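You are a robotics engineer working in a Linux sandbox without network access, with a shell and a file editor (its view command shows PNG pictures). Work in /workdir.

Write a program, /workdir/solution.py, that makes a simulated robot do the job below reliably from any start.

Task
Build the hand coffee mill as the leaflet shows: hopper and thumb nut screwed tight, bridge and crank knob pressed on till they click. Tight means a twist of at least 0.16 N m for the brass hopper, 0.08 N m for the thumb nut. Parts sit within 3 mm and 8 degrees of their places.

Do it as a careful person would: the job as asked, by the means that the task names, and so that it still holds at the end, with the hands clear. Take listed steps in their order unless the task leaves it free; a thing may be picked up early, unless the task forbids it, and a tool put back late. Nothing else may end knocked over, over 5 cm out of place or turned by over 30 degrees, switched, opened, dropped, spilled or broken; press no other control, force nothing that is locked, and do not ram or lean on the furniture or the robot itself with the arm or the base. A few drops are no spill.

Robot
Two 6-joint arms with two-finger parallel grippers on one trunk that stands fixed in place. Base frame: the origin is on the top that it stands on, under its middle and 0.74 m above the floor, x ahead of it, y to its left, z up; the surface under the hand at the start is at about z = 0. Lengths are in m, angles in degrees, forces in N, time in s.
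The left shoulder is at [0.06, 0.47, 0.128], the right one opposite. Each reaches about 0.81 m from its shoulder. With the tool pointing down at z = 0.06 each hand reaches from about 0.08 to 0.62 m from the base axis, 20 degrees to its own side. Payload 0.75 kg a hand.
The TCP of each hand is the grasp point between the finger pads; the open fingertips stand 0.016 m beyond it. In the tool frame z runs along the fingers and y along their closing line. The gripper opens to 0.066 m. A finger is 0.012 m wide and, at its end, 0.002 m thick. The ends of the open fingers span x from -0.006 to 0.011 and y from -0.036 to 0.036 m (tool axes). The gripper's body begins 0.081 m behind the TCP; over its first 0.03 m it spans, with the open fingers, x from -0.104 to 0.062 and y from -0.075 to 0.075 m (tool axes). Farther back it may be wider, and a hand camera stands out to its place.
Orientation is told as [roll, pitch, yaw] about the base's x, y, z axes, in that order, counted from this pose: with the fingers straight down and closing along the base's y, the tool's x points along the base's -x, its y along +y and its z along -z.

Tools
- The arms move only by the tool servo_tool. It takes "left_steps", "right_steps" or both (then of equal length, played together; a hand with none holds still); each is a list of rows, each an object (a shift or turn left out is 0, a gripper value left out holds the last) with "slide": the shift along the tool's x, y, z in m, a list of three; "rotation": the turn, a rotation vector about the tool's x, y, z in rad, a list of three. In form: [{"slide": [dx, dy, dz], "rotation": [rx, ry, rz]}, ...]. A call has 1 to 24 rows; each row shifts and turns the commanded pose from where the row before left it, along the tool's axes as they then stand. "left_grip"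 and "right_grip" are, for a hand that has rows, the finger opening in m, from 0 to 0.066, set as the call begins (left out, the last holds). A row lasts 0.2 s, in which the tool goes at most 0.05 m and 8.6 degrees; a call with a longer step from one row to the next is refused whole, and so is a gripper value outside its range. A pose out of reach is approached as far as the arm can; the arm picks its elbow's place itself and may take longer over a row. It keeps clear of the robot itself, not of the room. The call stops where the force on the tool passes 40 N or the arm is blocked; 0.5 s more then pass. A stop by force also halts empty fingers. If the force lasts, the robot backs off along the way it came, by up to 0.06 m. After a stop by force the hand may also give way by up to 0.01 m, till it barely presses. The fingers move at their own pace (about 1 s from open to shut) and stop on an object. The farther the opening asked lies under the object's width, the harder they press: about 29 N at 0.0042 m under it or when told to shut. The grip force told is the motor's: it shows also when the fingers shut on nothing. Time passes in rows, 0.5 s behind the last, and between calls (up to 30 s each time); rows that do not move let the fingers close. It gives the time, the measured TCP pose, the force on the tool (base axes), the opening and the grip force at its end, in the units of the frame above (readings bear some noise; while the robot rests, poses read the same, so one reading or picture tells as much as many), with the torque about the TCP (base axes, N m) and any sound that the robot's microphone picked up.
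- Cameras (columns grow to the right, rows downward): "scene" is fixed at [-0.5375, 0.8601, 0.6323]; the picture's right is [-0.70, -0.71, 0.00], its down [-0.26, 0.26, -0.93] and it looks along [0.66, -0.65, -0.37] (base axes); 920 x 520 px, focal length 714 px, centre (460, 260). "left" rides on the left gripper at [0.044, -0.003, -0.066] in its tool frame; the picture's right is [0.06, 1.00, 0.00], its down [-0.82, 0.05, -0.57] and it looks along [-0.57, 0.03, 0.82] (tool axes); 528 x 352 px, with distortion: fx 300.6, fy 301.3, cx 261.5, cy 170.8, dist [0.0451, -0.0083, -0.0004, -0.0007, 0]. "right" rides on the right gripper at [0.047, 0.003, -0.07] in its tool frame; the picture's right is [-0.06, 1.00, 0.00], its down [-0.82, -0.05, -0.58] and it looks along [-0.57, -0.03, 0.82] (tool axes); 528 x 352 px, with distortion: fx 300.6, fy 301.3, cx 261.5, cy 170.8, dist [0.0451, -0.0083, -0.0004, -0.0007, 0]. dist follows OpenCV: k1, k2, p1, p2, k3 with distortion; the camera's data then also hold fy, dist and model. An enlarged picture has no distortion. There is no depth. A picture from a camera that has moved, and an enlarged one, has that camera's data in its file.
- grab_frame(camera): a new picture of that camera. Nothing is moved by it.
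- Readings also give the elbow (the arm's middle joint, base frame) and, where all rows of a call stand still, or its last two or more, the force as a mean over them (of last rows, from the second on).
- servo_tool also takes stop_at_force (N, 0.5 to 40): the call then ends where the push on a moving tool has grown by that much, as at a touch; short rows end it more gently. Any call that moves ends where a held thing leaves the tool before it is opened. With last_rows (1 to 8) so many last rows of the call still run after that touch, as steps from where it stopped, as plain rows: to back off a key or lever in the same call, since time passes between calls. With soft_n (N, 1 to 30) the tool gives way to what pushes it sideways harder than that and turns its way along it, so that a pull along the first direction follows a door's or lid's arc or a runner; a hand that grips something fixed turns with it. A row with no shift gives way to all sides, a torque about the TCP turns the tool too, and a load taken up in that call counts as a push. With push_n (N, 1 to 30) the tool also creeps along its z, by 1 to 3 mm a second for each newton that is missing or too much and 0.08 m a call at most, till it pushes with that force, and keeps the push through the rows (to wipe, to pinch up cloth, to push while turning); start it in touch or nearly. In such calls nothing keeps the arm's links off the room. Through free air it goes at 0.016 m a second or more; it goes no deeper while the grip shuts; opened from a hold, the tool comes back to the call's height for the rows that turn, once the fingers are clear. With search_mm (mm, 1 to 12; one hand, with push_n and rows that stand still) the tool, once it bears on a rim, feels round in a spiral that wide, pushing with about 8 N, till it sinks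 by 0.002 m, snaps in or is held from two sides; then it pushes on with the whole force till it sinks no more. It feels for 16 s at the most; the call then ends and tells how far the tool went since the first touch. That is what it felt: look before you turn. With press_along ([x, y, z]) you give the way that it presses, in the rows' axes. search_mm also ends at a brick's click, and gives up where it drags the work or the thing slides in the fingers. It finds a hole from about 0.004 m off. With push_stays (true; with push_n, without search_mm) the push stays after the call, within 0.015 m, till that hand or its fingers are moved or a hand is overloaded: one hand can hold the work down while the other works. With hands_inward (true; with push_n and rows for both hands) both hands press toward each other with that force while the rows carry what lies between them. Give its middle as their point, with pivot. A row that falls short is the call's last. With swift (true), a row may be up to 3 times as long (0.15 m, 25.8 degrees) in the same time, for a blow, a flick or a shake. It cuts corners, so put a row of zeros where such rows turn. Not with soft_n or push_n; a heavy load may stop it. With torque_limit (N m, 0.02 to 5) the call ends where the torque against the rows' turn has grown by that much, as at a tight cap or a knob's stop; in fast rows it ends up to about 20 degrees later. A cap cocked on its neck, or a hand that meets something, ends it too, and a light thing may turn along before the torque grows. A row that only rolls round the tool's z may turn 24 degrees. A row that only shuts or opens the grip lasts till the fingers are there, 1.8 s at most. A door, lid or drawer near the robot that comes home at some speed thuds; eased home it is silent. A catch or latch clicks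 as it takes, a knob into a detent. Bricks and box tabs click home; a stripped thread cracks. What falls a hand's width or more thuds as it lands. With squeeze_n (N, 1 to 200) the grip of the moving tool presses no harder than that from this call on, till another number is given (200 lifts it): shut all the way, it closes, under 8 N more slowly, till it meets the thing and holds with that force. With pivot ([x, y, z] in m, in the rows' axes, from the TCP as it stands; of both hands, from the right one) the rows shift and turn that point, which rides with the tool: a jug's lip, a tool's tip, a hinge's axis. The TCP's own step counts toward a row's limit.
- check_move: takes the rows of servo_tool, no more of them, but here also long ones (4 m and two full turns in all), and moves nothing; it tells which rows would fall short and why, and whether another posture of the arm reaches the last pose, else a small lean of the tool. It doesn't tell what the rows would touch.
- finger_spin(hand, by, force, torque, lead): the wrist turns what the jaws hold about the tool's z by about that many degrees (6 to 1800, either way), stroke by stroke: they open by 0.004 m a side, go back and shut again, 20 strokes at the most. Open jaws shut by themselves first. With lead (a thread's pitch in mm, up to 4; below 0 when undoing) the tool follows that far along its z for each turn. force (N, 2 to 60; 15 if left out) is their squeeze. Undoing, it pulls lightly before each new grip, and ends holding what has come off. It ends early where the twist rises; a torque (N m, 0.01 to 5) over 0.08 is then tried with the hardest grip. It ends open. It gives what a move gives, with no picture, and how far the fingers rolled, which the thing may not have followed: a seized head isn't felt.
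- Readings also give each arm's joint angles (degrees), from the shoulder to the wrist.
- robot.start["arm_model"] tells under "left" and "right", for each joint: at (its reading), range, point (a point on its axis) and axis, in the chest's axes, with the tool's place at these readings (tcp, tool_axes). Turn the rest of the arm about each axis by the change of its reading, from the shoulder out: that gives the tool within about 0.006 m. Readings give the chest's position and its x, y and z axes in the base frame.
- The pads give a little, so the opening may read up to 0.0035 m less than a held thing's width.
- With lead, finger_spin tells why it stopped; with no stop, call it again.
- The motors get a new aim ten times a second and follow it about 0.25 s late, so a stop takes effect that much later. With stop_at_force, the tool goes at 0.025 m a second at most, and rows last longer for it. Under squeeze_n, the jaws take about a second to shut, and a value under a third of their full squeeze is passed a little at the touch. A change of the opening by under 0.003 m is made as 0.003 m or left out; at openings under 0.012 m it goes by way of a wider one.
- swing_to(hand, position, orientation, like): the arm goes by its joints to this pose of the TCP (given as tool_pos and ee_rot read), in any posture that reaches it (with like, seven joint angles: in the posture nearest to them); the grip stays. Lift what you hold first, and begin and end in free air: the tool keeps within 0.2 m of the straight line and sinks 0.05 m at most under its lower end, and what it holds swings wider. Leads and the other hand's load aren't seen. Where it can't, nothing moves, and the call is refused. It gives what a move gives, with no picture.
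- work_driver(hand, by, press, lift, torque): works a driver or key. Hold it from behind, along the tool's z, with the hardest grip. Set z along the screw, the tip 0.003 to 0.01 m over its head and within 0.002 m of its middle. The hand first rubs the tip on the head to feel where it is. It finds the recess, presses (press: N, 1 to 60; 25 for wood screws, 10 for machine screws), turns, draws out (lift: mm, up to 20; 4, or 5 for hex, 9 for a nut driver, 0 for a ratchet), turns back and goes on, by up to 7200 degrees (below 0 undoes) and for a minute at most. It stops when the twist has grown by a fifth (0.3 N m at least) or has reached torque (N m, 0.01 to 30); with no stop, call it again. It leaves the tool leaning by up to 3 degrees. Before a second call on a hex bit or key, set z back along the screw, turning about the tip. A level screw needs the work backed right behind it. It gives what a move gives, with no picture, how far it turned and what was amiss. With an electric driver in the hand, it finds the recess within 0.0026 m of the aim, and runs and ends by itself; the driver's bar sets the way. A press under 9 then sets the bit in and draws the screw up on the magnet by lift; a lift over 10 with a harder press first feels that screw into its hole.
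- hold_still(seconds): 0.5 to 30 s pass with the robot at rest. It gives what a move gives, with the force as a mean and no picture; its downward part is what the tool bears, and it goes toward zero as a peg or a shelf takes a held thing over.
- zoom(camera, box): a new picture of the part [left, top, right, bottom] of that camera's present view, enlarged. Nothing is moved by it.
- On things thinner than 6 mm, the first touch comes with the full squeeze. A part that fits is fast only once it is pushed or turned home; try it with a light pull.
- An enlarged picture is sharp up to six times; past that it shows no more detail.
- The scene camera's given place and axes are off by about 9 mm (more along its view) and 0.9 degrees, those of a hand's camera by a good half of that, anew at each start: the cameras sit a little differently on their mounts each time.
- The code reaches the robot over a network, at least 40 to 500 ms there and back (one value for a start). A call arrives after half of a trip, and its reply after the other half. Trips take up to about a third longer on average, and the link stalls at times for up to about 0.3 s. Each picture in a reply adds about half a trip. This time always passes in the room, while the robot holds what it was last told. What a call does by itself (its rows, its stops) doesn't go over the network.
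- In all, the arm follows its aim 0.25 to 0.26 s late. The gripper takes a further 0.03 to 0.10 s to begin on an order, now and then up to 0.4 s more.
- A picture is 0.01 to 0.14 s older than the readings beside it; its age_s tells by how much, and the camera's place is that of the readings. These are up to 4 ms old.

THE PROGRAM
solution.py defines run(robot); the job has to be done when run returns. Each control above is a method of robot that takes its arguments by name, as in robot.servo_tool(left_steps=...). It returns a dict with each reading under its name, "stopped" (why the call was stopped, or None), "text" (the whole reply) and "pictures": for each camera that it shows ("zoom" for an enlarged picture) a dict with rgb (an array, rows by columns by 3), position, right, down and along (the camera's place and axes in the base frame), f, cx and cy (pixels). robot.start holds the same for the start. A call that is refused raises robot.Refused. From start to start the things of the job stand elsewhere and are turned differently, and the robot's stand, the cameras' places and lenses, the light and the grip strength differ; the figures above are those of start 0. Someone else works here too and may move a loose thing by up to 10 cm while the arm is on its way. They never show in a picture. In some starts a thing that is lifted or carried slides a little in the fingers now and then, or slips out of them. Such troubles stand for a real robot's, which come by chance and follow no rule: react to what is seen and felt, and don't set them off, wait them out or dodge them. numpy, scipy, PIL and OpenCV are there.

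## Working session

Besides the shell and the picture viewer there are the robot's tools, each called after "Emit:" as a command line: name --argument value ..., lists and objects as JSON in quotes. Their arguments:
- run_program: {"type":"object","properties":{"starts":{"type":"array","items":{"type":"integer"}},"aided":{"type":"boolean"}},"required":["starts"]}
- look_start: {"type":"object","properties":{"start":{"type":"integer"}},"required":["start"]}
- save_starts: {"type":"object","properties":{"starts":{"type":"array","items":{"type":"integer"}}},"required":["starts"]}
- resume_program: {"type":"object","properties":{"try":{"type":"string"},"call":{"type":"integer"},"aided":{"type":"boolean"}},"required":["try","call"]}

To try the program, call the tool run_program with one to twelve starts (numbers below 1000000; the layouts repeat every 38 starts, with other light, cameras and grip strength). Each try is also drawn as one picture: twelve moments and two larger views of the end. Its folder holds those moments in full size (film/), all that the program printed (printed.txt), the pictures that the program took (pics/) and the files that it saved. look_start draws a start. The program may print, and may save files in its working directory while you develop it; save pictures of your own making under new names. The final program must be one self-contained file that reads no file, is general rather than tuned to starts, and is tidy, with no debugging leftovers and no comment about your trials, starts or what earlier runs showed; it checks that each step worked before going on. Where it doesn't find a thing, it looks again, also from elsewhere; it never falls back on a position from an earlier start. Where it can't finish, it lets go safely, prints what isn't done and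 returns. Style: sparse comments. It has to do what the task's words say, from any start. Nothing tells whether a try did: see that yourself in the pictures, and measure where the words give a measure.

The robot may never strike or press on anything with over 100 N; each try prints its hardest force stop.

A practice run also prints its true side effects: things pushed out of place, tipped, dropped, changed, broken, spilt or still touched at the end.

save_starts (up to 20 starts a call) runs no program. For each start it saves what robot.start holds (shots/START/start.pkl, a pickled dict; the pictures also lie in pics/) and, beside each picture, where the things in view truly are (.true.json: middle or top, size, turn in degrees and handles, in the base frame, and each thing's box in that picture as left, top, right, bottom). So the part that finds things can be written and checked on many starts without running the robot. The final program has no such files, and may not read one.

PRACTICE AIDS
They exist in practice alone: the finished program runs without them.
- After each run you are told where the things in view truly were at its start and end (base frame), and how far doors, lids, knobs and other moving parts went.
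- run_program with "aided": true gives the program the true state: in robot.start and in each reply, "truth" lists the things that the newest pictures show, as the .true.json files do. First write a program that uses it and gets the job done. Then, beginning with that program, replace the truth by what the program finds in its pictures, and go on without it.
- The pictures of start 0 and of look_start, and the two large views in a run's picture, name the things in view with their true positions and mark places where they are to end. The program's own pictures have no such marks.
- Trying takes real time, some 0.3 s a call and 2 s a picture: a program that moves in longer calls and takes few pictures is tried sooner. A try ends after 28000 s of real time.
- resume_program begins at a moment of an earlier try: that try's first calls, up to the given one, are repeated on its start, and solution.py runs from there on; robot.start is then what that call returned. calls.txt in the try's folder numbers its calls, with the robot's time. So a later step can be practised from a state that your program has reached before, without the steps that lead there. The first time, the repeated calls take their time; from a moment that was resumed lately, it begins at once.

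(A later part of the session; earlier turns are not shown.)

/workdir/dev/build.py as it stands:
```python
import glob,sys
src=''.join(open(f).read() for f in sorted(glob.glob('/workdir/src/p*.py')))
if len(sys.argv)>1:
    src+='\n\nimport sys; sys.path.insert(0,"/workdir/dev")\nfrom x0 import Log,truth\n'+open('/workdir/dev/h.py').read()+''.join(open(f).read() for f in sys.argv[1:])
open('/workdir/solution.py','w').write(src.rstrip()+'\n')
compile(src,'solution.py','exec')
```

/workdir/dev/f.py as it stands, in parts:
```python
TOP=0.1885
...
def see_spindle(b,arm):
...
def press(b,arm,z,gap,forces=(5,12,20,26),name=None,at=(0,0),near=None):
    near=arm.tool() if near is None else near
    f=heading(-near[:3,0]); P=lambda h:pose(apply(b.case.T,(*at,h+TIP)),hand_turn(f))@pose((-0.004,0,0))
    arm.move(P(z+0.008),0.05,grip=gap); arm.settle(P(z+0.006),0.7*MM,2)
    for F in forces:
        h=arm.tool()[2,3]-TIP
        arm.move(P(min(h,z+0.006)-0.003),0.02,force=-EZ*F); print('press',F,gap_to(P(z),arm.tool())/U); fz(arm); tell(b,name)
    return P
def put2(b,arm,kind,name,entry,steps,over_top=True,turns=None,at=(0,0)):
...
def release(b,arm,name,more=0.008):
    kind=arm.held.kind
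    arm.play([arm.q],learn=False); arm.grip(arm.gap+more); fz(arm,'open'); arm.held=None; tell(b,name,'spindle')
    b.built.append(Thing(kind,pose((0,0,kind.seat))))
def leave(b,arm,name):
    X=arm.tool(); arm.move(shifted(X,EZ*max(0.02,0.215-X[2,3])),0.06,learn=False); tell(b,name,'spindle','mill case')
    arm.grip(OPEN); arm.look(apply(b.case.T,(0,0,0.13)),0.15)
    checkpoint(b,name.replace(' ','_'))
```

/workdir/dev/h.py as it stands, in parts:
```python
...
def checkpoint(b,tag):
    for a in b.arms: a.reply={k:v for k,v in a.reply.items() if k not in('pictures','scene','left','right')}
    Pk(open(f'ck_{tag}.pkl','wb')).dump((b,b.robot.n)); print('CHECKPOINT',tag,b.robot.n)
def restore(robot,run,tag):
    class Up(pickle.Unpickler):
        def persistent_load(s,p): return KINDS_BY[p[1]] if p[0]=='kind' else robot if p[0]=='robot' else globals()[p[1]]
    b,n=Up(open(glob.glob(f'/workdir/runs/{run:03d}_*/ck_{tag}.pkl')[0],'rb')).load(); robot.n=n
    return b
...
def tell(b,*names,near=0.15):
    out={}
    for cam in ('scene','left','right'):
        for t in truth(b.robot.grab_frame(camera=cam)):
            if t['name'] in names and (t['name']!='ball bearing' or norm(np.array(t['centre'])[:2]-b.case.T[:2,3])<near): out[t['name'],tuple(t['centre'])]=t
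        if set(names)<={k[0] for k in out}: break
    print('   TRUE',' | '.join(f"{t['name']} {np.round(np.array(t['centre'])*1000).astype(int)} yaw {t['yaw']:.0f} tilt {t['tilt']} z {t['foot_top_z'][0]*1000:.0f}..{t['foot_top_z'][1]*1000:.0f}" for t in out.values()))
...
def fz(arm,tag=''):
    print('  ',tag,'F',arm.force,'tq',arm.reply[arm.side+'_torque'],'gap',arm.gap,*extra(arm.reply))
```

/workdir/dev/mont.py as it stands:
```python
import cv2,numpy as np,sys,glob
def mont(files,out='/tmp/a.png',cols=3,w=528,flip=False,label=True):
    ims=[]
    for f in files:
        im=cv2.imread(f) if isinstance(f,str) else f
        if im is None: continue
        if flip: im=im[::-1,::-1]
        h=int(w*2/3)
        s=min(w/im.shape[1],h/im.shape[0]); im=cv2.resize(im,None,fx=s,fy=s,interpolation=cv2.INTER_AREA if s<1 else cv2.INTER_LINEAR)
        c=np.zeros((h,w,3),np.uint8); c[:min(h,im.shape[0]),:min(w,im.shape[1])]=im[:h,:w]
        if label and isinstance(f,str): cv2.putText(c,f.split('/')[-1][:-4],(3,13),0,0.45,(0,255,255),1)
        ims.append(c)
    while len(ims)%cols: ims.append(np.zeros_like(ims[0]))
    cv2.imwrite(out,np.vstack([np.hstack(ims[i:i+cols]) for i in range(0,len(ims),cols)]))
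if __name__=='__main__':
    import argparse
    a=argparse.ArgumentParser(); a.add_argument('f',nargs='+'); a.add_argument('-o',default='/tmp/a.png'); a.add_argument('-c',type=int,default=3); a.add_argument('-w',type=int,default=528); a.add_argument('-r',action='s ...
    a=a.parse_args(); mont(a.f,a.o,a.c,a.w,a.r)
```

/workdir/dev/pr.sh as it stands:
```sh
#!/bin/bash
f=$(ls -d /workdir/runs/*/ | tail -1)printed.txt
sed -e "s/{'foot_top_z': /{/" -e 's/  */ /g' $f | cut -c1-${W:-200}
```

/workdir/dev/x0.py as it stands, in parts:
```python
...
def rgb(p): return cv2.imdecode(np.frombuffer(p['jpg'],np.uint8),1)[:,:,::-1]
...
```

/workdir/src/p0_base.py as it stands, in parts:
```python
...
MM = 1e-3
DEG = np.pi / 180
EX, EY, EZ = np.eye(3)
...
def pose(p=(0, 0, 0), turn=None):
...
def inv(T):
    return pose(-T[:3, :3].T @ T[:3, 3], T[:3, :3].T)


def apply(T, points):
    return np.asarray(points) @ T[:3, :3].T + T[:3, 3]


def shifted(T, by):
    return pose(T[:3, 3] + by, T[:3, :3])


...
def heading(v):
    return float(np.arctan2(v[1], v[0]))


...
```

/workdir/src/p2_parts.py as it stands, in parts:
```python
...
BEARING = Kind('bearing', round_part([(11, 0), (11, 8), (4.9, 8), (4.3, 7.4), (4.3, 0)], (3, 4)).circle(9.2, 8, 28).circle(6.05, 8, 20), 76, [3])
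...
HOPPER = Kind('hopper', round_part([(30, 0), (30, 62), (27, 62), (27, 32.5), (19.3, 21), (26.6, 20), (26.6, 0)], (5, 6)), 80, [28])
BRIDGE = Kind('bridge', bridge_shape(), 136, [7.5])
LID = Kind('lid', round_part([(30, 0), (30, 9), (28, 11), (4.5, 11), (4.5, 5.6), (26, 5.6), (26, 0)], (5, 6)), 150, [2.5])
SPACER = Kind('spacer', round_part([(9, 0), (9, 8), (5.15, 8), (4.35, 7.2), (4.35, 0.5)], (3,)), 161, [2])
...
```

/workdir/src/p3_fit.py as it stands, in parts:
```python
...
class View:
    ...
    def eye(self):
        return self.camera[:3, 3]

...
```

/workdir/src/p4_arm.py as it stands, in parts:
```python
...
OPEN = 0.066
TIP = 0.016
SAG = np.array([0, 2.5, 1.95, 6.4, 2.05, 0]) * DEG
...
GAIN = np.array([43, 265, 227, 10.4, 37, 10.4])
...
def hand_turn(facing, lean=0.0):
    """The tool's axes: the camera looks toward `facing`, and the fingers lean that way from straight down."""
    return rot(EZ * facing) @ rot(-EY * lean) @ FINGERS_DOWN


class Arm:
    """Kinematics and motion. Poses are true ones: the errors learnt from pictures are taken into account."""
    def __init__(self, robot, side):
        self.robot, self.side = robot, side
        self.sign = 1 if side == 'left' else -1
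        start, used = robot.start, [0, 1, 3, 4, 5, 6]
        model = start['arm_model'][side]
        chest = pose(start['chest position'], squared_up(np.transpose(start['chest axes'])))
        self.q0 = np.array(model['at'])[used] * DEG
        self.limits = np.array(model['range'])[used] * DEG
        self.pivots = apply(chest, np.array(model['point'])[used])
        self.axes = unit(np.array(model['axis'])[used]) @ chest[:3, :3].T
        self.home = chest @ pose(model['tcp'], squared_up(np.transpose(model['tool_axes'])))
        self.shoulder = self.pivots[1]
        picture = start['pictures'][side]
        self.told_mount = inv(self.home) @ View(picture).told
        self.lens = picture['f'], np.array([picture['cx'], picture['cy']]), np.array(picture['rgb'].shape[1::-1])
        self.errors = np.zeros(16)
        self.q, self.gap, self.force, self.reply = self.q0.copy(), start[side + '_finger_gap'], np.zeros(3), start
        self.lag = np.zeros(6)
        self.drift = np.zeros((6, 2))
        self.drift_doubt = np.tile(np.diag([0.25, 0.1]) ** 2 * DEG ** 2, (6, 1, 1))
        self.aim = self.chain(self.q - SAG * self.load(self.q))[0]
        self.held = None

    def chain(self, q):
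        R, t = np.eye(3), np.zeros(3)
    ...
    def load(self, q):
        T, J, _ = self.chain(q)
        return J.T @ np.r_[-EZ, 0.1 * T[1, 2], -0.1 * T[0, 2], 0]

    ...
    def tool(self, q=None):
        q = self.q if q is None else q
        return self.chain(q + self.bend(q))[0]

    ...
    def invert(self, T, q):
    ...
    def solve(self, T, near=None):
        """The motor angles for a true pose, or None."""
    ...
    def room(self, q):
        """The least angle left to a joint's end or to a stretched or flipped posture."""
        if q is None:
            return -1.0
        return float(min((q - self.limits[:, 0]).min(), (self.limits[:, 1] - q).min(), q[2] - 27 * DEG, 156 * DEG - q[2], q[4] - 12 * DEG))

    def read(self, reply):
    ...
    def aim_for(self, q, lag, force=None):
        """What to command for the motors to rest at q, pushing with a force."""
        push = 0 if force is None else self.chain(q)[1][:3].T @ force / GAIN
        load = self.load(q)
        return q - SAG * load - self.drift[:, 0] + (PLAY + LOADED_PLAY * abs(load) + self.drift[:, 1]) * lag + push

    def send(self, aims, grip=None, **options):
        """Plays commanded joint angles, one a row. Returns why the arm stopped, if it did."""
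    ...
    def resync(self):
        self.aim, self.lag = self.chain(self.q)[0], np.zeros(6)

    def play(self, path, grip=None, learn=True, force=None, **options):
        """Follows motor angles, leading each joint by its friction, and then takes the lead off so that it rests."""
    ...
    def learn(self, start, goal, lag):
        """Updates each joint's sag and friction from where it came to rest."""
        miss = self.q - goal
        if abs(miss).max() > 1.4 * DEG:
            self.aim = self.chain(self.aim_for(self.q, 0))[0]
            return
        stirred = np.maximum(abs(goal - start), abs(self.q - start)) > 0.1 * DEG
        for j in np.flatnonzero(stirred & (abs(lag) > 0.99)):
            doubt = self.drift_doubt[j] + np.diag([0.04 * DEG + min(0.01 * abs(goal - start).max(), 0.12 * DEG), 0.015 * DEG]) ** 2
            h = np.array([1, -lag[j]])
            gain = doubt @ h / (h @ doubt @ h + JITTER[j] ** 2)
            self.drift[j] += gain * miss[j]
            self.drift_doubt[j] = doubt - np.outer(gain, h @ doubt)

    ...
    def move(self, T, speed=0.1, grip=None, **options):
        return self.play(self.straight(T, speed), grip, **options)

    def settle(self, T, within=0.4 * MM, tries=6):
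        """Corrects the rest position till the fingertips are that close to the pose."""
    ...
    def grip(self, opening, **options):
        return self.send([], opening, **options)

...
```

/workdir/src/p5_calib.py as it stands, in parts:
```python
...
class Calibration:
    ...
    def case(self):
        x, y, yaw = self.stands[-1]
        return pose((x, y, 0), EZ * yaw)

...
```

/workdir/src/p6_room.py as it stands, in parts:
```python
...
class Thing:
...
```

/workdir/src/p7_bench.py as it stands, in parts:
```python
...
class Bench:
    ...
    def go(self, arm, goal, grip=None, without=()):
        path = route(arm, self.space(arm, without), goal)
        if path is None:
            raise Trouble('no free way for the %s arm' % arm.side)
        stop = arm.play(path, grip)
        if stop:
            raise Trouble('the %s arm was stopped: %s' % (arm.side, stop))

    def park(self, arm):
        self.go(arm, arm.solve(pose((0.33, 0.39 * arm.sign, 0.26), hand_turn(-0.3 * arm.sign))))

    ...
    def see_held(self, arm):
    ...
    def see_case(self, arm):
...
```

```bash
cd /workdir && dev/pr.sh | head -125
```

```text
see cone burr 0.79 117 [-3.74 -0.8 1.51 0. -0.13 -0.01]
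see cone burr 0.77 119 [-0.11 -0.35 -0.16 0.02 -0.08 0.01]
at grip [0.31 0.17 0.18]
held cone burr 0.71 98 [ 0.39 -0.04 -0.3 0.12 0.15 -0. ] gap 0.0269
 TRUE cone burr [479 392 38] yaw 158 tilt 0 z 28..48
case 0.78 148 [ 0.08 0.04 0.19 -0.24 -0.07 0.07]
spindle 0.8 146 [ -1.99 -0.23 188.47]
held cone burr 0.8 98 [-0.01 0.01 0.06 -0.02 0.06 0. ] gap 0.0269
[ -0.44 0.36 198.51 -0.57 0.22 -0.13]
[ -0.86 1.34 193.24 0.03 -0.02 -0.11]
[ -0.37 1.23 192.04 0.03 -0.02 -0.01]
CHECKPOINT cone_burr_over 239
to 0.183 [ -0.05 -1.57 185.21 -0.38 -0.03 0.02]
 F [ 2.5 -9.8 4.2] tq [0.09, -0.02, -0.01] gap 0.0269
 TRUE spindle [202 1 124] yaw -150 tilt 1 z 59..189 | cone burr [201 0 195] yaw 92 tilt 1 z 184..205
to 0.174 [ 0.05 -0.74 174.93 -0.19 0.03 0.06]
 F [ 0.8 -2.7 -0.6] tq [-0.1, -0.03, 0.03] gap 0.0269
 TRUE spindle [202 1 124] yaw -150 tilt 1 z 59..189 | cone burr [202 1 184] yaw 92 tilt 0 z 174..194
to 0.165 [ -0.13 -0.42 164.94 -0.1 0.06 -0.11]
 F [-0.2 1.9 -1.8] tq [-0.07, -0.01, 0.0] gap 0.0269
 TRUE spindle [201 1 124] yaw -150 tilt 0 z 59..189 | cone burr [201 1 175] yaw 92 tilt 0 z 165..185
to 0.14 [ -0.33 -0.36 142.33 -0.29 0. -0.02]
 F [ 0.3 -4.4 1. ] tq [0.02, -0.06, 0.01] gap 0.0269
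 TRUE spindle [201 1 124] yaw -150 tilt 0 z 59..189 | cone burr [201 1 152] yaw 92 tilt 0 z 142..162
to 0.112 [ -0.29 0.93 112.64 0.03 -0.01 -0.02]
 F [-2.4 7.8 -3.7] tq [-0.04, -0.08, -0.01] gap 0.0269
 TRUE spindle [201 3 124] yaw -150 tilt 1 z 59..189 | cone burr [201 3 122] yaw 92 tilt 0 z 112..132
to 0.094 [-0.89 0.13 94.58 0.26 0.25 0.02]
 F [-1.8 8.2 -3.8] tq [-0.1, -0.07, -0.02] gap 0.0269
 TRUE spindle [200 2 124] yaw -150 tilt 1 z 59..189 | cone burr [200 3 104] yaw 92 tilt 0 z 94..114
held cone burr 0.66 98 [ 0.08 -0.05 -0.24 0.07 -0.17 0. ] gap 0.0269
 open F [ 2.7 -9. 1.1] tq [0.12, -0.05, 0.02] gap 0.0349
 TRUE spindle [201 2 124] yaw -150 tilt 0 z 59..188 | cone burr [201 2 96] yaw 93 tilt 0 z 86..106
press 5 [-0.31 1.26 0.08 0.44 0.27 -0.06]
 F [ 1.8 -4.5 6. ] tq [0.21, 0.08, -0.02] gap 0.0111
 TRUE cone burr [201 1 96] yaw 93 tilt 1 z 86..106
press 12 [-0.41 1.26 -0.04 0.03 0.25 -0.05]
 F [-1.7 6.7 9.2] tq [0.02, -0.1, 0.01] gap 0.0111
 TRUE cone burr [201 1 96] yaw 93 tilt 0 z 86..106
press 20 [-0.4 1.16 -0.15 -0.03 0.13 0.05]
 F [ 0.5 -0.3 21.6] tq [0.29, -0.01, 0.12] gap 0.0111
 TRUE cone burr [201 1 96] yaw 93 tilt 0 z 86..106
press 26 [-0.41 1.16 -0.15 -0.06 0.23 0.05]
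 F [ 2.7 -6.6 28.1] tq [0.33, 0.02, -0.05] gap 0.0111
 TRUE cone burr [201 1 96] yaw 93 tilt 0 z 86..106
 TRUE mill case [202 2 45] yaw 92 tilt 0 z 0..90 | spindle [201 1 124] yaw -150 tilt 0 z 59..188 | cone burr [201 1 96] yaw 93 tilt 0 z 86..106
CHECKPOINT cone_burr 271
see ring burr 0.87 174 [-2.82 -0.7 0.71 -0.01 -0.35 0.03]
see ring burr 0.81 178 [-0.5 -0.26 0.43 -0.05 0.03 0.06]
at grip [0.08 0.35 0.04]
held ring burr 0.8 169 [-1.05 -0.08 0.35 -0.05 -0.05 0. ] gap 0.0448
 TRUE ring burr [497 234 39] yaw 116 tilt 0 z 26..52
case 0.81 103 [ 0.36 -0.33 0.15 -0.15 -0.03 0.11]
spindle 0.7 96 [ -1.63 0.31 188.51]
held ring burr 0.79 167 [-0.04 -0.02 0.02 -0.07 -0.14 0. ] gap 0.0448
[ -0.93 -0.49 191.56 0.11 0.16 -0.23]
[ 1.04 -0.15 188.22 -0.12 -0.19 -0. ]
[ -0.17 -0.01 189.54 -0.07 0.02 -0.31]
CHECKPOINT ring_burr_over 295
to 0.15 [ -0.21 0.21 149.56 0.02 0.06 -0.26]
 F [ 2.2 -7.3 1.6] tq [0.1, -0.06, 0.0] gap 0.0448
 TRUE spindle [201 1 124] yaw -150 tilt 0 z 59..188 | ring burr [201 3 163] yaw 72 tilt 0 z 150..176
to 0.11 [ 0.25 1.43 109.25 0.06 -0.14 -0.21]
 F [-2.1 5.8 -3. ] tq [-0.11, -0.07, 0.06] gap 0.0448
 TRUE spindle [201 1 124] yaw -150 tilt 0 z 59..188 | ring burr [202 4 123] yaw 72 tilt 0 z 110..136
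to 0.093 [-0.13 0.62 92.76 0.12 0.07 -0.17]
 F [ 0.5 2.4 -2.2] tq [-0.05, -0.08, -0.03] gap 0.0448
 TRUE spindle [201 2 124] yaw -150 tilt 0 z 59..188 | ring burr [201 3 106] yaw 72 tilt 0 z 93..119
to 0.087 [-0.01 -0.09 87.63 -0.24 -0.11 -0.14]
 F [ 0.6 -3.4 -0.7] tq [0.06, -0.03, -0.04] gap 0.0448
 TRUE spindle [201 2 124] yaw -150 tilt 0 z 59..188 | ring burr [201 3 101] yaw 72 tilt 0 z 88..114
to 0.079 [ 0.72 -1.51 79.83 -0.25 -0.11 -0.22]
 F [ 1.9 -9. 5.3] tq [0.14, 0.04, 0.03] gap 0.0448
 TRUE spindle [201 2 124] yaw -150 tilt 0 z 59..188 | ring burr [202 1 93] yaw 72 tilt 0 z 80..106
held ring burr 0.71 168 [ 0.37 -0.03 -0.22 0.13 0.77 0. ] gap 0.0448
 open F [-0.7 -0.8 -0.9] tq [0.02, -0.03, 0.05] gap 0.0528
 TRUE spindle [201 2 124] yaw -150 tilt 0 z 59..188 | ring burr [202 1 93] yaw 72 tilt 0 z 80..106
press 5 [-0.37 1.96 0. 0.31 0.07 0.02]
 F [-1. 2.4 0.6] tq [-0.09, -0.03, -0.03] gap 0.0407
 TRUE ring burr [202 1 93] yaw 72 tilt 0 z 80..106
press 12 [-0.27 1.86 -0. 0.21 0.05 0.02]
 F [-1.5 4.7 11.7] tq [0.1, -0.34, 0.09] gap 0.0407
 TRUE ring burr [202 1 93] yaw 72 tilt 0 z 80..106
press 20 [-0.27 1.86 0. 0.31 0.07 0.12]
 F [-0.7 2.8 19.2] tq [0.14, -0.27, 0.22] gap 0.0407
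 TRUE ring burr [202 1 93] yaw 72 tilt 0 z 80..106
press 26 [-0.37 1.86 -0.1 0.21 0.05 0.02]
 F [ 0.7 -3. 26.8] tq [0.37, -0.34, 0.01] gap 0.0407
 TRUE ring burr [202 1 93] yaw 72 tilt 0 z 80..106
 TRUE mill case [202 2 45] yaw 92 tilt 0 z 0..90 | spindle [201 2 124] yaw -150 tilt 0 z 59..188 | ring burr [202 1 93] yaw 72 tilt 0 z 80..106
CHECKPOINT ring_burr 325
see hopper 0.56 189 [-2.6 -0.36 0.19 -0.09 -0.32 0.02]
see hopper 0.49 210 [-0.55 0.05 0.62 0.09 0.16 0.18]
at grip [-0.06 -0.2 0.24]
held hopper 0.5 198 [-0.29 0.38 -0.09 0.02 0.1 0.02] gap 0.0596
 TRUE brass hopper [404 252 57] yaw -73 tilt 0 z 25..88
Traceback (most recent call last):
 File "solution.py", line 1274, in run
 put2(b,arm,HOPPER,'brass hopper',TOP,(0.15,0.11,0.1,0.093,0.087),False)
 ~~~~^^^^^^^^^^^^^^^^^^^^^^^^^^^^^^^^^^^^^^^^^^^^^^^^^^^^^^^^^^^^^^^^^^^
 File "solution.py", line 1252, in put2
 b.go(arm,arm.solve(shifted(X,back)))
 ~~~~^^^^^^^^^^^^^^^^^^^^^^^^^^^^^^^^
 File "solution.py", line 950, in go
 path = route(arm, self.space(arm, without), goal)
 File "solution.py", line 882, in route
 ends = [(arm.tool(q)[:3, 3], space.clearance(arm_balls(arm, q, held=arm.held)) - 2 * MM) for q in (arm.q, goal)]
 ~~~~~~~~~^^^^^^^^^^^^^^^^^^^^^^^
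 File "solution.py", line 855, in arm_balls
 tool, _, pivots = arm.chain(q + arm.bend(q))
 ~~~~~~~~^^^
 File "solution.py", line 544, in bend
 return self.errors[:6] + np.r_[0, self.errors[12:], 0] * self.load(q)
 ~~~~~~~~~^^^
 File "solution.py", line 540, in load
 T, J, _ = self.chain(q)
 ~~~~~~~~~~^^^
 File "solution.py", line 534, in chain
 R = R @ rot(self.axes[j] * (q[j] - self.q0[j]))
 ~^^^
TypeError: 'NoneType' object is not subscriptable
```

```bash
cd /workdir && python3 - <<'EOF'
s=open('dev/f.py').read()
s=s.replace("""    b.go(arm,arm.solve(shifted(X,back)))
    b.see_case(arm); see_spindle(b,arm); b.see_held(arm)""","""    b.go(arm,[q for q in (arm.solve(shifted(X,back*k)) for k in ((1,0.7,0.4,0) if over_top else (0,))) if arm.room(q)>0][0])
    b.see_case(arm); b.see_held(arm)
    if over_top: see_spindle(b,arm)""")
open('dev/f.py','w').write(s)
EOF
cat > dev/t6.py <<'EOF'
def run(robot):
    robot=Log(robot); b=restore(robot,23,'ring_burr'); arm=b.left; print(arm.limits/DEG)
    P,rel=put2(b,arm,HOPPER,'brass hopper',TOP,(0.15,0.11,0.1,0.093,0.087),False)
    arm.move(P(rel()[2]*MM-0.002),0.02,force=-3*EZ); print(rel()); tell(b,'brass hopper')
    checkpoint(b,'hopper_on')
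    for k in range(3):
        r=robot.finger_spin(hand='left',by=360,force=15,torque=0.25,lead=2); arm.read(r); print(rel(),arm.q/DEG); fz(arm); tell(b,'brass hopper','mill case')
EOF
python3 dev/build.py dev/e.py dev/f.py dev/t6.py
```

```text
(no output)
```

Emit:
resume_program --try "023_start14" --call 325 --aided true

```text
start 14: the program ran to its end; ended at 691 s after 41 calls; force stops 0; side effects: mill hopper is still touched; picture: runs/024_start14/film.png
truly, at the start (base frame, m): mill case middle [0.332, -0.009, 0.045], turned 43.0 degrees; grounds drawer middle [0.245, 0.271, 0.029], turned -90.0 degrees; ball bearing middle [0.173, 0.213, 0.004], turned 102.0 degrees; ball bearing middle [0.225, 0.183, 0.013], turned -171.0 degrees; spindle middle [0.445, 0.348, 0.074], turned -90.0 degrees; cone burr middle [0.479, 0.391, 0.019], turned 158.0 degrees; ring burr middle [0.496, 0.234, 0.022], turned 116.0 degrees; hopper lid middle [0.27, -0.262, 0.015], turned 105.0 degrees; spacer middle [0.081, -0.3, 0.004], turned -41.0 degrees; crank middle [0.336, -0.197, 0.022], turned 2.0 degrees; brass hopper middle [0.403, 0.252, 0.04], turned -73.0 degrees; bearing bridge middle [0.159, -0.158, 0.007], turned 100.0 degrees; thumb nut middle [0.363, -0.305, 0.017], turned 18.0 degrees; crank knob middle [0.42, -0.382, 0.025], turned 144.0 degrees; crank board middle [0.371, -0.256, 0.008], turned -87.0 degrees; burr board middle [0.359, 0.263, 0.017], turned -90.0 degrees
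truly, at the end (base frame, m): mill case middle [0.201, 0.002, 0.045], turned 92.0 degrees; grounds drawer middle [0.217, 0.003, 0.034], turned 92.0 degrees; ball bearing middle [0.201, 0.002, 0.08], turned 92.0 degrees; spindle middle [0.201, 0.002, 0.124], turned -151.0 degrees; cone burr middle [0.201, 0.002, 0.096], turned 92.0 degrees; ring burr middle [0.202, 0.002, 0.093], turned 71.0 degrees; hopper lid middle [0.27, -0.262, 0.015], turned 105.0 degrees; spacer middle [0.081, -0.3, 0.004], turned -41.0 degrees; crank middle [0.336, -0.197, 0.022], turned 2.0 degrees; brass hopper middle [0.201, 0.002, 0.116], turned 92.0 degrees; bearing bridge middle [0.159, -0.158, 0.007], turned 100.0 degrees; thumb nut middle [0.363, -0.305, 0.017], turned 18.0 degrees; crank knob middle [0.42, -0.382, 0.025], turned 144.0 degrees; crank board middle [0.371, -0.256, 0.008], turned -87.0 degrees; burr board middle [0.359, 0.263, 0.017], turned -90.0 degrees; mill leaflet middle [0.63, -0.275, 0.133], turned -90.0 degrees
-0.01  0.01] gap 0.0596
[  1.67  -1.1  197.45  -0.27  -0.09  -0.06]
[ -1.2   -2.36 189.97  -0.19   0.12  -0.13]
[ -0.04   0.17 191.99   0.1    0.16   0.05]
CHECKPOINT brass_hopper_over 347
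to 0.15 [  0.26  -0.28 150.61   0.11   0.09   0.12]
    F [ 0.8 -0.1 -3.3] tq [-0.11, 0.02, -0.03] gap 0.0596
   TRUE spindle [201   2 124] yaw -150 tilt 0 z 59..188 | brass hopper [202   2 182] yaw -127 tilt 0 z 150..213
to 0.11 [ -1.48   0.29 109.12   0.09   0.19  -0.03]
    F [ 0.3 -0.8 -3. ] tq [0.04, -0.06, 0.05] gap 0.0596
   TRUE spindle [201   2 124] yaw -150 tilt 0 z 59..188 | brass hopper [200   3 140] yaw -128 tilt 0 z 109..171
to 0.1 [  0.7    0.03 101.29  -0.09  -0.04   0.01]
    F [ 0.9 -5.5 -1.8] tq [-0.12, 0.04, -0.02] gap 0.0596
   TRUE spindle [201   2 124] yaw -150 tilt 0 z 59..188 | brass hopper [202   3 132] yaw -128 tilt 0 z 101..163
to 0.093 [-0.38 -0.27 94.69 -0.08 -0.04  0.03]
    F [-0.7  0.9 -2.5] tq [-0.12, -0.08, 0.0] gap 0.0596
   TRUE spindle [201   2 124] yaw -150 tilt 0 z 59..188 | brass hopper [201   3 126] yaw -127 tilt 0 z 94..157
to 0.087 [-0.06  0.04 89.78 -0.18 -0.05  0.05]
    F [-0.1 -1.  -1.4] tq [0.08, -0.07, 0.05] gap 0.0596
   TRUE spindle [201   2 124] yaw -150 tilt 0 z 59..188 | brass hopper [201   3 121] yaw -127 tilt 0 z 89..152
held hopper 0.56 198 [ 0.01  0.02 -0.06 -0.03  0.01  0.01] gap 0.0596
[ 0.   -0.64 86.67 -0.01  0.25 -0.07]
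   TRUE brass hopper [201   2 117] yaw -127 tilt 0 z 86..148
CHECKPOINT hopper_on 360
[   1.23   -5.85   63.82   -0.11   -0.06 -165.89] [  73.91   28.83   71.76   -1.11   78.33 -175.42]
    F [-2.3  6.8 -1.4] tq [-0.33, 0.17, 0.06] gap 0.0591 fingers rolled: 143.0 strokes: 5 stopped: the arm has no room for the strokes
   TRUE mill case [201   2  45] yaw 92 tilt 0 z 0..90 | brass hopper [201   2 116] yaw 93 tilt 0 z 85..147
[   3.04   -8.27   69.88    1.56    1.1  -166.2 ] [  74.4    29.78   69.02   -2.37   80.74 -175.06]
    F [-1.1  6.8  0.5] tq [-0.31, 0.37, 0.01] gap 0.0582 fingers rolled: 3.0 strokes: 3 stopped: the arm has no room for the strokes
   TRUE mill case [201   2  45] yaw 92 tilt 0 z 0..90 | brass hopper [201   2 116] yaw 95 tilt 0 z 85..147
[   2.96   -6.55   70.97    1.84    4.32 -166.63] [  74.62   31.4    66.12   -2.89   84.15 -175.34]
    F [-2.1  7.5 -0.1] tq [-0.15, 0.04, -0.01] gap 0.0584 fingers rolled: 3.0 strokes: 3 stopped: the arm has no room for the strokes
   TRUE mill case [201   2  45] yaw 92 tilt 0 z 0..90 | brass hopper [201   2 116] yaw 92 tilt 0 z 85..147
```

```bash
cd /workdir && W=400 dev/pr.sh | head -32; tail -12 runs/024*/calls.txt
```

```text
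[[-175. 175.]
 [-104. 70.]
 [ 2. 178.]
 [-175. 175.]
 [-105. 126.]
 [-175. 175.]]
see hopper 0.56 189 [-2.52 -0.27 0.42 -0.1 -0.34 0.03]
see hopper 0.48 209 [-0.77 -0.2 0.66 0.08 0.15 0.18]
at grip [ 0.37 -0.66 0.21]
held hopper 0.52 198 [-0.14 0.73 0.48 -0.1 0.11 0.01] gap 0.0596
 TRUE brass hopper [404 252 57] yaw -73 tilt 0 z 26..88
case 0.71 92 [-0.35 0.15 -0.09 0.35 0.18 -0.08]
held hopper 0.54 198 [ 0.03 0.03 0.02 -0.03 -0.01 0.01] gap 0.0596
[ 1.67 -1.1 197.45 -0.27 -0.09 -0.06]
[ -1.2 -2.36 189.97 -0.19 0.12 -0.13]
[ -0.04 0.17 191.99 0.1 0.16 0.05]
CHECKPOINT brass_hopper_over 347
to 0.15 [ 0.26 -0.28 150.61 0.11 0.09 0.12]
 F [ 0.8 -0.1 -3.3] tq [-0.11, 0.02, -0.03] gap 0.0596
 TRUE spindle [201 2 124] yaw -150 tilt 0 z 59..188 | brass hopper [202 2 182] yaw -127 tilt 0 z 150..213
to 0.11 [ -1.48 0.29 109.12 0.09 0.19 -0.03]
 F [ 0.3 -0.8 -3. ] tq [0.04, -0.06, 0.05] gap 0.0596
 TRUE spindle [201 2 124] yaw -150 tilt 0 z 59..188 | brass hopper [200 3 140] yaw -128 tilt 0 z 109..171
to 0.1 [ 0.7 0.03 101.29 -0.09 -0.04 0.01]
 F [ 0.9 -5.5 -1.8] tq [-0.12, 0.04, -0.02] gap 0.0596
 TRUE spindle [201 2 124] yaw -150 tilt 0 z 59..188 | brass hopper [202 3 132] yaw -128 tilt 0 z 101..163
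to 0.093 [-0.38 -0.27 94.69 -0.08 -0.04 0.03]
 F [-0.7 0.9 -2.5] tq [-0.12, -0.08, 0.0] gap 0.0596
 TRUE spindle [201 2 124] yaw -150 tilt 0 z 59..188 | brass hopper [201 3 126] yaw -127 tilt 0 z 94..157
to 0.087 [-0.06 0.04 89.78 -0.18 -0.05 0.05]
 F [-0.1 -1. -1.4] tq [0.08, -0.07, 0.05] gap 0.0596
 TRUE spindle [201 2 124] yaw -150 tilt 0 z 59..188 | brass hopper [201 3 121] yaw -127 tilt 0 z 89..152
355 522.5 s grab_frame
356 524.6 s servo_tool
357 524.8 s grab_frame
358 525.0 s zoom
359 526.7 s servo_tool
360 526.8 s grab_frame
361 583.1 s finger_spin
362 583.2 s grab_frame
363 634.6 s finger_spin
364 634.7 s grab_frame
365 690.9 s finger_spin
366 691.2 s grab_frame
```

```bash
cd /workdir && cat >> dev/f.py <<'EOF'
def roll(arm,to,force=0,rate=8,**o):
    n=int(abs(to-arm.q[5])/DEG/rate)+1; q0=arm.q.copy()
    down=arm.solve(shifted(arm.tool(),-EZ*0.002),arm.q)-arm.q
    lag=np.clip(down/(0.1*DEG),-1,1)*(force>0); lag[5]=np.sign(to-q0[5]); lag[[0,3]]=0
    aims=[arm.aim_for(np.r_[q0[:5],q0[5]+(to-q0[5])*(k+1)/n],lag,-EZ*force) for k in range(n)]
    return arm.send(aims,**o)
EOF
cat > dev/t6.py <<'EOF'
def run(robot):
    robot=Log(robot); b=restore(robot,24,'hopper_on'); arm=b.left
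    off=lambda:apply(inv(b.case.T),arm.tool()[:3,3])/MM
    def centre(z):
        X=arm.tool(); X=pose(apply(b.case.T,(0,0,z+TIP)),hand_turn(heading(-X[:3,0]))); arm.settle(X,0.5*MM,3); print('centred',off())
    arm.play([arm.q],learn=False); arm.grip(OPEN); arm.held=None; tell(b,'brass hopper')
    for k in range(5):
        centre(0.116)
        roll(arm,150*DEG); centre(0.116); tell(b,'brass hopper'); arm.grip(0); print(off())
        for to in (50,-50,-150):
            stop=roll(arm,to*DEG,3,torque_limit=0.2); print(stop,off(),arm.q[5]/DEG); fz(arm); tell(b,'brass hopper','mill case')
            if stop: break
        if stop: break
        arm.play([arm.q],learn=False); arm.grip(OPEN)
    for k in range(4):
        stop=roll(arm,arm.q[5]-(1+k)*DEG,3); print(stop,off(),arm.q[5]/DEG); fz(arm); tell(b,'brass hopper','mill case')
    arm.play([arm.q],learn=False); arm.grip(OPEN); b.built.append(Thing(HOPPER,pose((0,0,0.08)))); leave(b,arm,'brass hopper')
EOF
python3 dev/build.py dev/e.py dev/f.py dev/t6.py
```

```text
(no output)
```

Emit:
resume_program --try "024_start14" --call 360 --aided true

```text
start 14: the program ran to its end; ended at 624 s after 64 calls; force stops 0; side effects: none; picture: runs/025_start14/film.png
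truly, at the start (base frame, m): mill case middle [0.332, -0.009, 0.045], turned 43.0 degrees; grounds drawer middle [0.245, 0.271, 0.029], turned -90.0 degrees; ball bearing middle [0.173, 0.213, 0.004], turned 102.0 degrees; ball bearing middle [0.225, 0.183, 0.013], turned -171.0 degrees; spindle middle [0.445, 0.348, 0.074], turned -90.0 degrees; cone burr middle [0.479, 0.391, 0.019], turned 158.0 degrees; ring burr middle [0.496, 0.234, 0.022], turned 116.0 degrees; hopper lid middle [0.27, -0.262, 0.015], turned 105.0 degrees; spacer middle [0.081, -0.3, 0.004], turned -41.0 degrees; crank middle [0.336, -0.197, 0.022], turned 2.0 degrees; brass hopper middle [0.403, 0.252, 0.04], turned -73.0 degrees; bearing bridge middle [0.159, -0.158, 0.007], turned 100.0 degrees; thumb nut middle [0.363, -0.305, 0.017], turned 18.0 degrees; crank knob middle [0.42, -0.382, 0.025], turned 144.0 degrees; crank board middle [0.371, -0.256, 0.008], turned -87.0 degrees; burr board middle [0.359, 0.263, 0.017], turned -90.0 degrees
truly, at the end (base frame, m): mill case middle [0.201, 0.002, 0.045], turned 91.0 degrees; grounds drawer middle [0.217, 0.003, 0.034], turned 91.0 degrees; ball bearing middle [0.225, 0.183, 0.013], turned -171.0 degrees; spindle middle [0.201, 0.002, 0.124], turned -150.0 degrees; cone burr middle [0.201, 0.003, 0.096], turned 92.0 degrees; ring burr middle [0.201, 0.002, 0.093], turned 71.0 degrees; hopper lid middle [0.27, -0.262, 0.015], turned 105.0 degrees; spacer middle [0.081, -0.3, 0.004], turned -41.0 degrees; crank middle [0.336, -0.197, 0.022], turned 2.0 degrees; brass hopper middle [0.201, 0.002, 0.111], turned -143.0 degrees; bearing bridge middle [0.159, -0.158, 0.007], turned 100.0 degrees; thumb nut middle [0.363, -0.305, 0.017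], turned 18.0 degrees; crank knob middle [0.42, -0.382, 0.025], turned 144.0 degrees; crank board middle [0.371, -0.256, 0.008], turned -87.0 degrees; mill leaflet middle [0.63, -0.275, 0.133], turned -90.0 degrees; burr board middle [0.359, 0.263, 0.017], turned -90.0 degrees
 tilt 0 z 84..146
[  0.87   0.08 134.08]
None [ -1.16  -0.56 133.16] 49.866343403711404
    F [-0.8  0.3 -0.8] tq [0.1, -0.19, 0.11] gap 0.0587
   TRUE mill case [201   2  45] yaw 92 tilt 0 z 0..90 | brass hopper [201   2 114] yaw -168 tilt 0 z 83..145
None [ -1.41   1.05 132.19] -49.972423721599604
    F [ 0.2 -4.3  6.7] tq [0.2, 0.15, 0.11] gap 0.0587
   TRUE mill case [201   2  45] yaw 92 tilt 0 z 0..90 | brass hopper [201   2 113] yaw 92 tilt 0 z 82..144
None [  0.09   1.1  131.1 ] -149.9225875836687
    F [ 0.  -1.7  6.1] tq [0.15, -0.23, 0.14] gap 0.0587
   TRUE mill case [201   2  45] yaw 92 tilt 0 z 0..90 | brass hopper [201   2 112] yaw -9 tilt 0 z 81..143
centred [ -0.14   0.   131.58]
centred [ -0.63   0.12 133.16]
   TRUE brass hopper [201   2 112] yaw -9 tilt 0 z 81..143
[ -0.71   0.63 133.17]
None [ -0.42   0.41 132.57] 50.21392643486864
    F [ 0.7 -6.1  5.9] tq [0.32, 0.08, 0.12] gap 0.0594
   TRUE mill case [201   2  45] yaw 92 tilt 0 z 0..90 | brass hopper [201   2 112] yaw -108 tilt 0 z 81..143
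stopped in row 7 (left hand): the torque grew by the amount asked; the commanded pose is now the measured one [  0.39   0.88 131.89] 8.44924217165935
    F [ 1.5 -2.7  1.9] tq [0.15, 0.02, -0.45] gap 0.0588 stopped in row 7 (left hand): the torque grew by the amount asked; the commanded pose is now the measured one
   TRUE mill case [201   2  45] yaw 92 tilt 0 z 0..90 | brass hopper [201   2 111] yaw -143 tilt 0 z 80..142
None [  0.5    0.88 131.87] 8.47699741561031
    F [  3.7 -15.7   0.7] tq [0.22, -0.22, 0.14] gap 0.0587
   TRUE mill case [201   2  45] yaw 92 tilt 0 z 0..90 | brass hopper [201   2 111] yaw -143 tilt 0 z 80..142
None [  0.59   0.97 131.96] 8.29335681573822
    F [  3.6 -16.6   0.4] tq [0.28, -0.36, 0.58] gap 0.0587
   TRUE mill case [201   2  45] yaw 92 tilt 0 z 0..90 | brass hopper [201   2 111] yaw -143 tilt 0 z 80..142
None [  1.48   1.04 131.96] 7.127610589553238
    F [  3.7 -17.5   0.1] tq [0.24, -0.23, 0.65] gap 0.0588
   TRUE mill case [201   2  45] yaw 91 tilt 0 z 0..90 | brass hopper [201   2 111] yaw -143 tilt 0 z 80..142
None [  2.3    1.5  132.13] 5.258166337418699
    F [  3.2 -14.8   1.1] tq [0.21, -0.13, 0.73] gap 0.0589
   TRUE mill case [201   2  45] yaw 91 tilt 0 z 0..90 | brass hopper [201   2 111] yaw -143 tilt 0 z 80..142
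   TRUE mill case [201   2  45] yaw 91 tilt 0 z 0..90 | spindle [201   2 124] yaw -150 tilt 0 z 59..188 | brass hopper [201   2 111] yaw -143 tilt 0 z 80..142
CHECKPOINT brass_hopper 424
```

```bash
cd /workdir && W=300 dev/pr.sh | head -60
```

```text
 TRUE brass hopper [201 2 117] yaw -127 tilt 0 z 86..148
centred [ -0.63 0.02 132.96]
centred [ -0.93 0.03 133.56]
 TRUE brass hopper [201 2 117] yaw -127 tilt 0 z 86..148
[ -0.93 0.03 133.56]
None [ -0.63 0.32 132.48] 50.26746966641933
 F [-1.8 4.8 0.2] tq [0.09, -0.06, 0.12] gap 0.0596
 TRUE mill case [201 2 45] yaw 92 tilt 0 z 0..90 | brass hopper [201 2 117] yaw 133 tilt 0 z 86..148
None [ -0.63 0.42 131.69] -49.6823114519604
 F [ 1.5 -6.6 4. ] tq [0.31, 0.29, 0.14] gap 0.0596
 TRUE mill case [201 2 45] yaw 92 tilt 0 z 0..90 | brass hopper [201 2 116] yaw 33 tilt 0 z 85..147
None [ -0.74 0.32 130.49] -149.5925432583131
 F [ 0.7 -2.8 3.8] tq [0.3, -0.01, 0.16] gap 0.0596
 TRUE mill case [201 2 45] yaw 92 tilt 0 z 0..90 | brass hopper [201 2 115] yaw -67 tilt 0 z 84..146
centred [ 1.47 0.15 132.28]
centred [ 1.36 -0.04 133.98]
 TRUE brass hopper [201 2 115] yaw -68 tilt 0 z 84..146
[ 0.87 0.08 134.08]
None [ -1.16 -0.56 133.16] 49.866343403711404
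 F [-0.8 0.3 -0.8] tq [0.1, -0.19, 0.11] gap 0.0587
 TRUE mill case [201 2 45] yaw 92 tilt 0 z 0..90 | brass hopper [201 2 114] yaw -168 tilt 0 z 83..145
None [ -1.41 1.05 132.19] -49.972423721599604
 F [ 0.2 -4.3 6.7] tq [0.2, 0.15, 0.11] gap 0.0587
 TRUE mill case [201 2 45] yaw 92 tilt 0 z 0..90 | brass hopper [201 2 113] yaw 92 tilt 0 z 82..144
None [ 0.09 1.1 131.1 ] -149.9225875836687
 F [ 0. -1.7 6.1] tq [0.15, -0.23, 0.14] gap 0.0587
 TRUE mill case [201 2 45] yaw 92 tilt 0 z 0..90 | brass hopper [201 2 112] yaw -9 tilt 0 z 81..143
centred [ -0.14 0. 131.58]
centred [ -0.63 0.12 133.16]
 TRUE brass hopper [201 2 112] yaw -9 tilt 0 z 81..143
[ -0.71 0.63 133.17]
None [ -0.42 0.41 132.57] 50.21392643486864
 F [ 0.7 -6.1 5.9] tq [0.32, 0.08, 0.12] gap 0.0594
 TRUE mill case [201 2 45] yaw 92 tilt 0 z 0..90 | brass hopper [201 2 112] yaw -108 tilt 0 z 81..143
stopped in row 7 (left hand): the torque grew by the amount asked; the commanded pose is now the measured one [ 0.39 0.88 131.89] 8.44924217165935
 F [ 1.5 -2.7 1.9] tq [0.15, 0.02, -0.45] gap 0.0588 stopped in row 7 (left hand): the torque grew by the amount asked; the commanded pose is now the measured one
 TRUE mill case [201 2 45] yaw 92 tilt 0 z 0..90 | brass hopper [201 2 111] yaw -143 tilt 0 z 80..142
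None [ 0.5 0.88 131.87] 8.47699741561031
 F [ 3.7 -15.7 0.7] tq [0.22, -0.22, 0.14] gap 0.0587
 TRUE mill case [201 2 45] yaw 92 tilt 0 z 0..90 | brass hopper [201 2 111] yaw -143 tilt 0 z 80..142
None [ 0.59 0.97 131.96] 8.29335681573822
 F [ 3.6 -16.6 0.4] tq [0.28, -0.36, 0.58] gap 0.0587
 TRUE mill case [201 2 45] yaw 92 tilt 0 z 0..90 | brass hopper [201 2 111] yaw -143 tilt 0 z 80..142
None [ 1.48 1.04 131.96] 7.127610589553238
 F [ 3.7 -17.5 0.1] tq [0.24, -0.23, 0.65] gap 0.0588
 TRUE mill case [201 2 45] yaw 91 tilt 0 z 0..90 | brass hopper [201 2 111] yaw -143 tilt 0 z 80..142
None [ 2.3 1.5 132.13] 5.258166337418699
 F [ 3.2 -14.8 1.1] tq [0.21, -0.13, 0.73] gap 0.0589
 TRUE mill case [201 2 45] yaw 91 tilt 0 z 0..90 | brass hopper [201 2 111] yaw -143 tilt 0 z 80..142
 TRUE mill case [201 2 45] yaw 91 tilt 0 z 0..90 | spindle [201 2 124] yaw -150 tilt 0 z 59..188 | brass hopper [201 2 111] yaw -143 tilt 0 z 80..142
CHECKPOINT brass_hopper 424
```

```bash
cd /workdir
cat dev/a28.py | head -40
```

```text
from vz import *
def track(run):
    L=load(run)
    class R: pass
    r=R(); st=dict(L[0][3]); st['pictures']={k:{**p,'rgb':rgb(p)} for k,p in st['pictures'].items()}; r.start=st
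    arms={s:Arm(r,s) for s in('left','right')}; qa={s:arms[s].q.copy() for s in arms}; out=[]; ok={s:True for s in arms}
    for n,name,kw,d in L[1:]:
        if name=='note' or 'left_tool_pos' not in d: continue
        if name!='servo_tool':
            for a in arms.values(): a.read(d)
            if name!='hold_still': ok[kw.get('hand','left')]=False
            continue
        s='left' if 'left_steps' in kw else 'right'; a=arms[s]; q0=a.q.copy(); seq=[qa[s].copy()]
        for row in kw[s+'_steps']:
            a.aim=a.aim@pose(row['slide'],row.get('rotation',[0,0,0])); qa[s]=a.invert(a.aim,qa[s]); seq.append(qa[s].copy())
        a.read(d)
        if d['stopped'] or 'short' in d['text'] or 'push_n' in kw: a.resync(); qa[s]=a.q.copy(); ok[s]=False
        seq=np.array(seq)
        if ok[s] and len(seq)>=5 and abs(seq[-2]-seq[-4]).max()<1e-6 and a.gap>0.0 and d[s+'_gripper_force']<5:
            T,J,p=a.chain(a.q); pts=[p[2],p[4],T[:3,3],apply(T,(-0.05,0,-0.1))]
            G=np.array([[np.cross(J[3:,j],x-p[j])@-EZ for x in pts] for j in range(6)])
            out.append(dict(run=run,n=n,s=s,q0=q0,q=a.q.copy(),cmd=seq[-2],lead=seq[-2]-seq[-1],G=G,load=a.load(a.q),last=seq[-2]-seq[-5]))
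    return out
if __name__=='__main__':
  O=track(9)+track(11)+[o for o in track(12) if o['n']<113]
  for s in('left','right'):
    for j in range(6):
        R=[o for o in O if o['s']==s and abs(o['q'][j]-o['q0'][j])>0.6*DEG and abs(o['lead'][j])>0.9*[.2,.6,.45,.09,.07,.3][j]*DEG and np.sign(o['lead'][j])==np.sign(o['q'][j]-o['q0'][j])]
        Y=np.array([(o['q']-o['cmd'])[j]/DEG for o in R]); D=-np.array([np.sign(o['lead'][j]) for o in R]); G=np.array([o['G'][j] for o in R]); ld=np.array([o['load'][j] for o in R]); one=np.ones(len(R))
        for nm,X in (('old',np.c_[ld,one,D]),('ldplay',np.c_[ld,one,D,D*abs(ld)]),('full',np.c_[G[:,{1:[0,1,2],2:[1,2]}.get(j,[2,3])],one,D,D*abs(ld)])):
            c=np.linalg.solve(X.T@X+1e-5*np.eye(X.shape[1]),X.T@Y); r=Y-X@c; print(s,j,len(Y),nm,c,'sd',r.std().round(3))
```

```bash
cd /workdir/dev && cat > a29.py <<'EOF'
from vz import *
L=load(13)
class R: pass
r=R(); st=dict(L[0][3]); st['pictures']={k:{**p,'rgb':rgb(p)} for k,p in st['pictures'].items()}; r.start=st
arms={s:Arm(r,s) for s in('left','right')}; qa={s:arms[s].q.copy() for s in arms}; O=[]
seq=L[1:]
seq=[x for x in seq if x[0]<=72]+load(16)[1:]
for n,name,kw,d in seq:
    if name!='servo_tool': continue
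    s='left' if 'left_steps' in kw else 'right'; a=arms[s]
    for row in kw[s+'_steps']:
        a.aim=a.aim@pose(row['slide'],row.get('rotation',[0,0,0])); qa[s]=a.invert(a.aim,qa[s])
    a.read(d); J=a.chain(a.q)[1]
    O.append((s,qa[s]-a.q,a.load(a.q),J.T@np.r_[d[s+'_ft_force'],d[s+'_torque']]))
for s in arms:
  for j in range(6):
    Y=np.array([o[1][j] for o in O if o[0]==s]); X=np.array([[o[2][j],o[3][j],1] for o in O if o[0]==s])
    c=np.linalg.solve(X.T@X+1e-9*np.eye(3),X.T@Y); print(s,j,len(Y),'sag',round(-c[0]/DEG,2),'gain',round(-1/c[1],1),'c',round(c[2]/DEG,2),'sd',round((Y-X@c).std()/DEG,3),'raw',round(Y.std()/DEG,3), 'model',round(np.mean(Y+SAG[j]*X[:,0]+X[:,1]/GAIN[j])/DEG,2),round(np.std(Y+SAG[j]*X[:,0]+X[:,1]/GAIN[j])/DEG,2))
EOF
python3 a29.py
```

```text
left 0 126 sag -0.0 gain 219.3 c -0.03 sd 0.165 raw 0.185 model -0.07 0.38
left 1 126 sag 2.92 gain 1969.3 c -0.02 sd 0.287 raw 0.372 model -0.15 0.34
left 2 126 sag 0.4 gain 764.7 c -0.44 sd 0.283 raw 0.313 model 0.03 0.43
left 3 126 sag 6.54 gain 1243.0 c -0.05 sd 0.155 raw 0.157 model -0.18 0.7
left 4 126 sag -3.34 gain 880.0 c -0.01 sd 0.204 raw 0.217 model -0.09 1.66
left 5 126 sag 18.96 gain 90.6 c -0.07 sd 0.16 raw 0.163 model -0.06 0.3
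right 0 34 sag -0.0 gain 115.1 c 0.03 sd 0.23 raw 0.363 model -0.09 0.52
right 1 34 sag 3.4 gain -575.7 c 0.18 sd 0.249 raw 0.387 model -0.19 0.38
right 2 34 sag -10.04 gain 1103.8 c -3.59 sd 0.236 raw 0.262 model -0.01 0.47
right 3 34 sag 11.39 gain 74.2 c -0.04 sd 0.164 raw 0.268 model -0.19 1.17
right 4 34 sag 0.08 gain 916.0 c -0.03 sd 0.19 raw 0.209 model -0.42 2.07
right 5 34 sag 5807.34 gain 31.8 c 0.09 sd 0.166 raw 0.201 model 0.16 0.27
```

```bash
cd /workdir && python3 - <<'EOF'
s=open('src/p4_arm.py').read()
s=s.replace("""        self.held = None

    def chain""","""        self.held, self.lost = None, False

    def chain""")
s=s.replace("""        self.aim, self.lag = self.chain(self.q)[0], np.zeros(6)
""","""        self.aim, self.lag, self.lost = self.chain(self.q)[0], np.zeros(6), True
""")
s=s.replace("""        if abs(miss).max() > 1.4 * DEG:
            self.aim = self.chain(self.aim_for(self.q, 0))[0]
""","""        if self.lost or abs(miss).max() > 1.4 * DEG:
            self.aim, self.lost = self.chain(self.aim_for(self.q, 0))[0], False
""")
open('src/p4_arm.py','w').write(s)
EOF
cat > dev/t6.py <<'EOF'
def run(robot):
    robot=Log(robot); b=restore(robot,25,'brass_hopper'); b.left.lost=True; b.right.lost=False
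    b.left.move(shifted(b.left.tool(),(0,0.01,0.01))); b.park(b.left); arm=b.right
    put2(b,arm,BRIDGE,'bearing bridge',TOP-0.003,(0.18,0.17,0.16,0.146,0.138,0.133)); release(b,arm,'bearing bridge')
    arm.move(shifted(arm.tool(),EZ*0.012),0.05); press(b,arm,0.150,0.050,name='bearing bridge'); leave(b,arm,'bearing bridge')
    b.park(arm); arm=b.left
    put2(b,arm,BEARING,'ball bearing',TOP,(0.183,0.174,0.165,0.155,0.147)); release(b,arm,'ball bearing')
    arm.move(shifted(arm.tool(),EZ*0.012),0.05); press(b,arm,0.154,0.013,name='ball bearing'); leave(b,arm,'ball bearing')
    b.park(arm); arm=b.right
    put2(b,arm,LID,'hopper lid',TOP-0.0056,(0.178,0.169,0.16,0.149)); release(b,arm,'hopper lid')
    arm.move(shifted(arm.tool(),EZ*0.014),0.05); press(b,arm,0.161,0.02,name='hopper lid'); leave(b,arm,'hopper lid')
    put2(b,arm,SPACER,'spacer',TOP,(0.183,0.174,0.167,0.161)); release(b,arm,'spacer')
    arm.move(shifted(arm.tool(),EZ*0.012),0.05); press(b,arm,0.169,0.011,name='spacer'); leave(b,arm,'spacer')
EOF
python3 dev/build.py dev/e.py dev/f.py dev/t6.py
```

```text
(no output)
```

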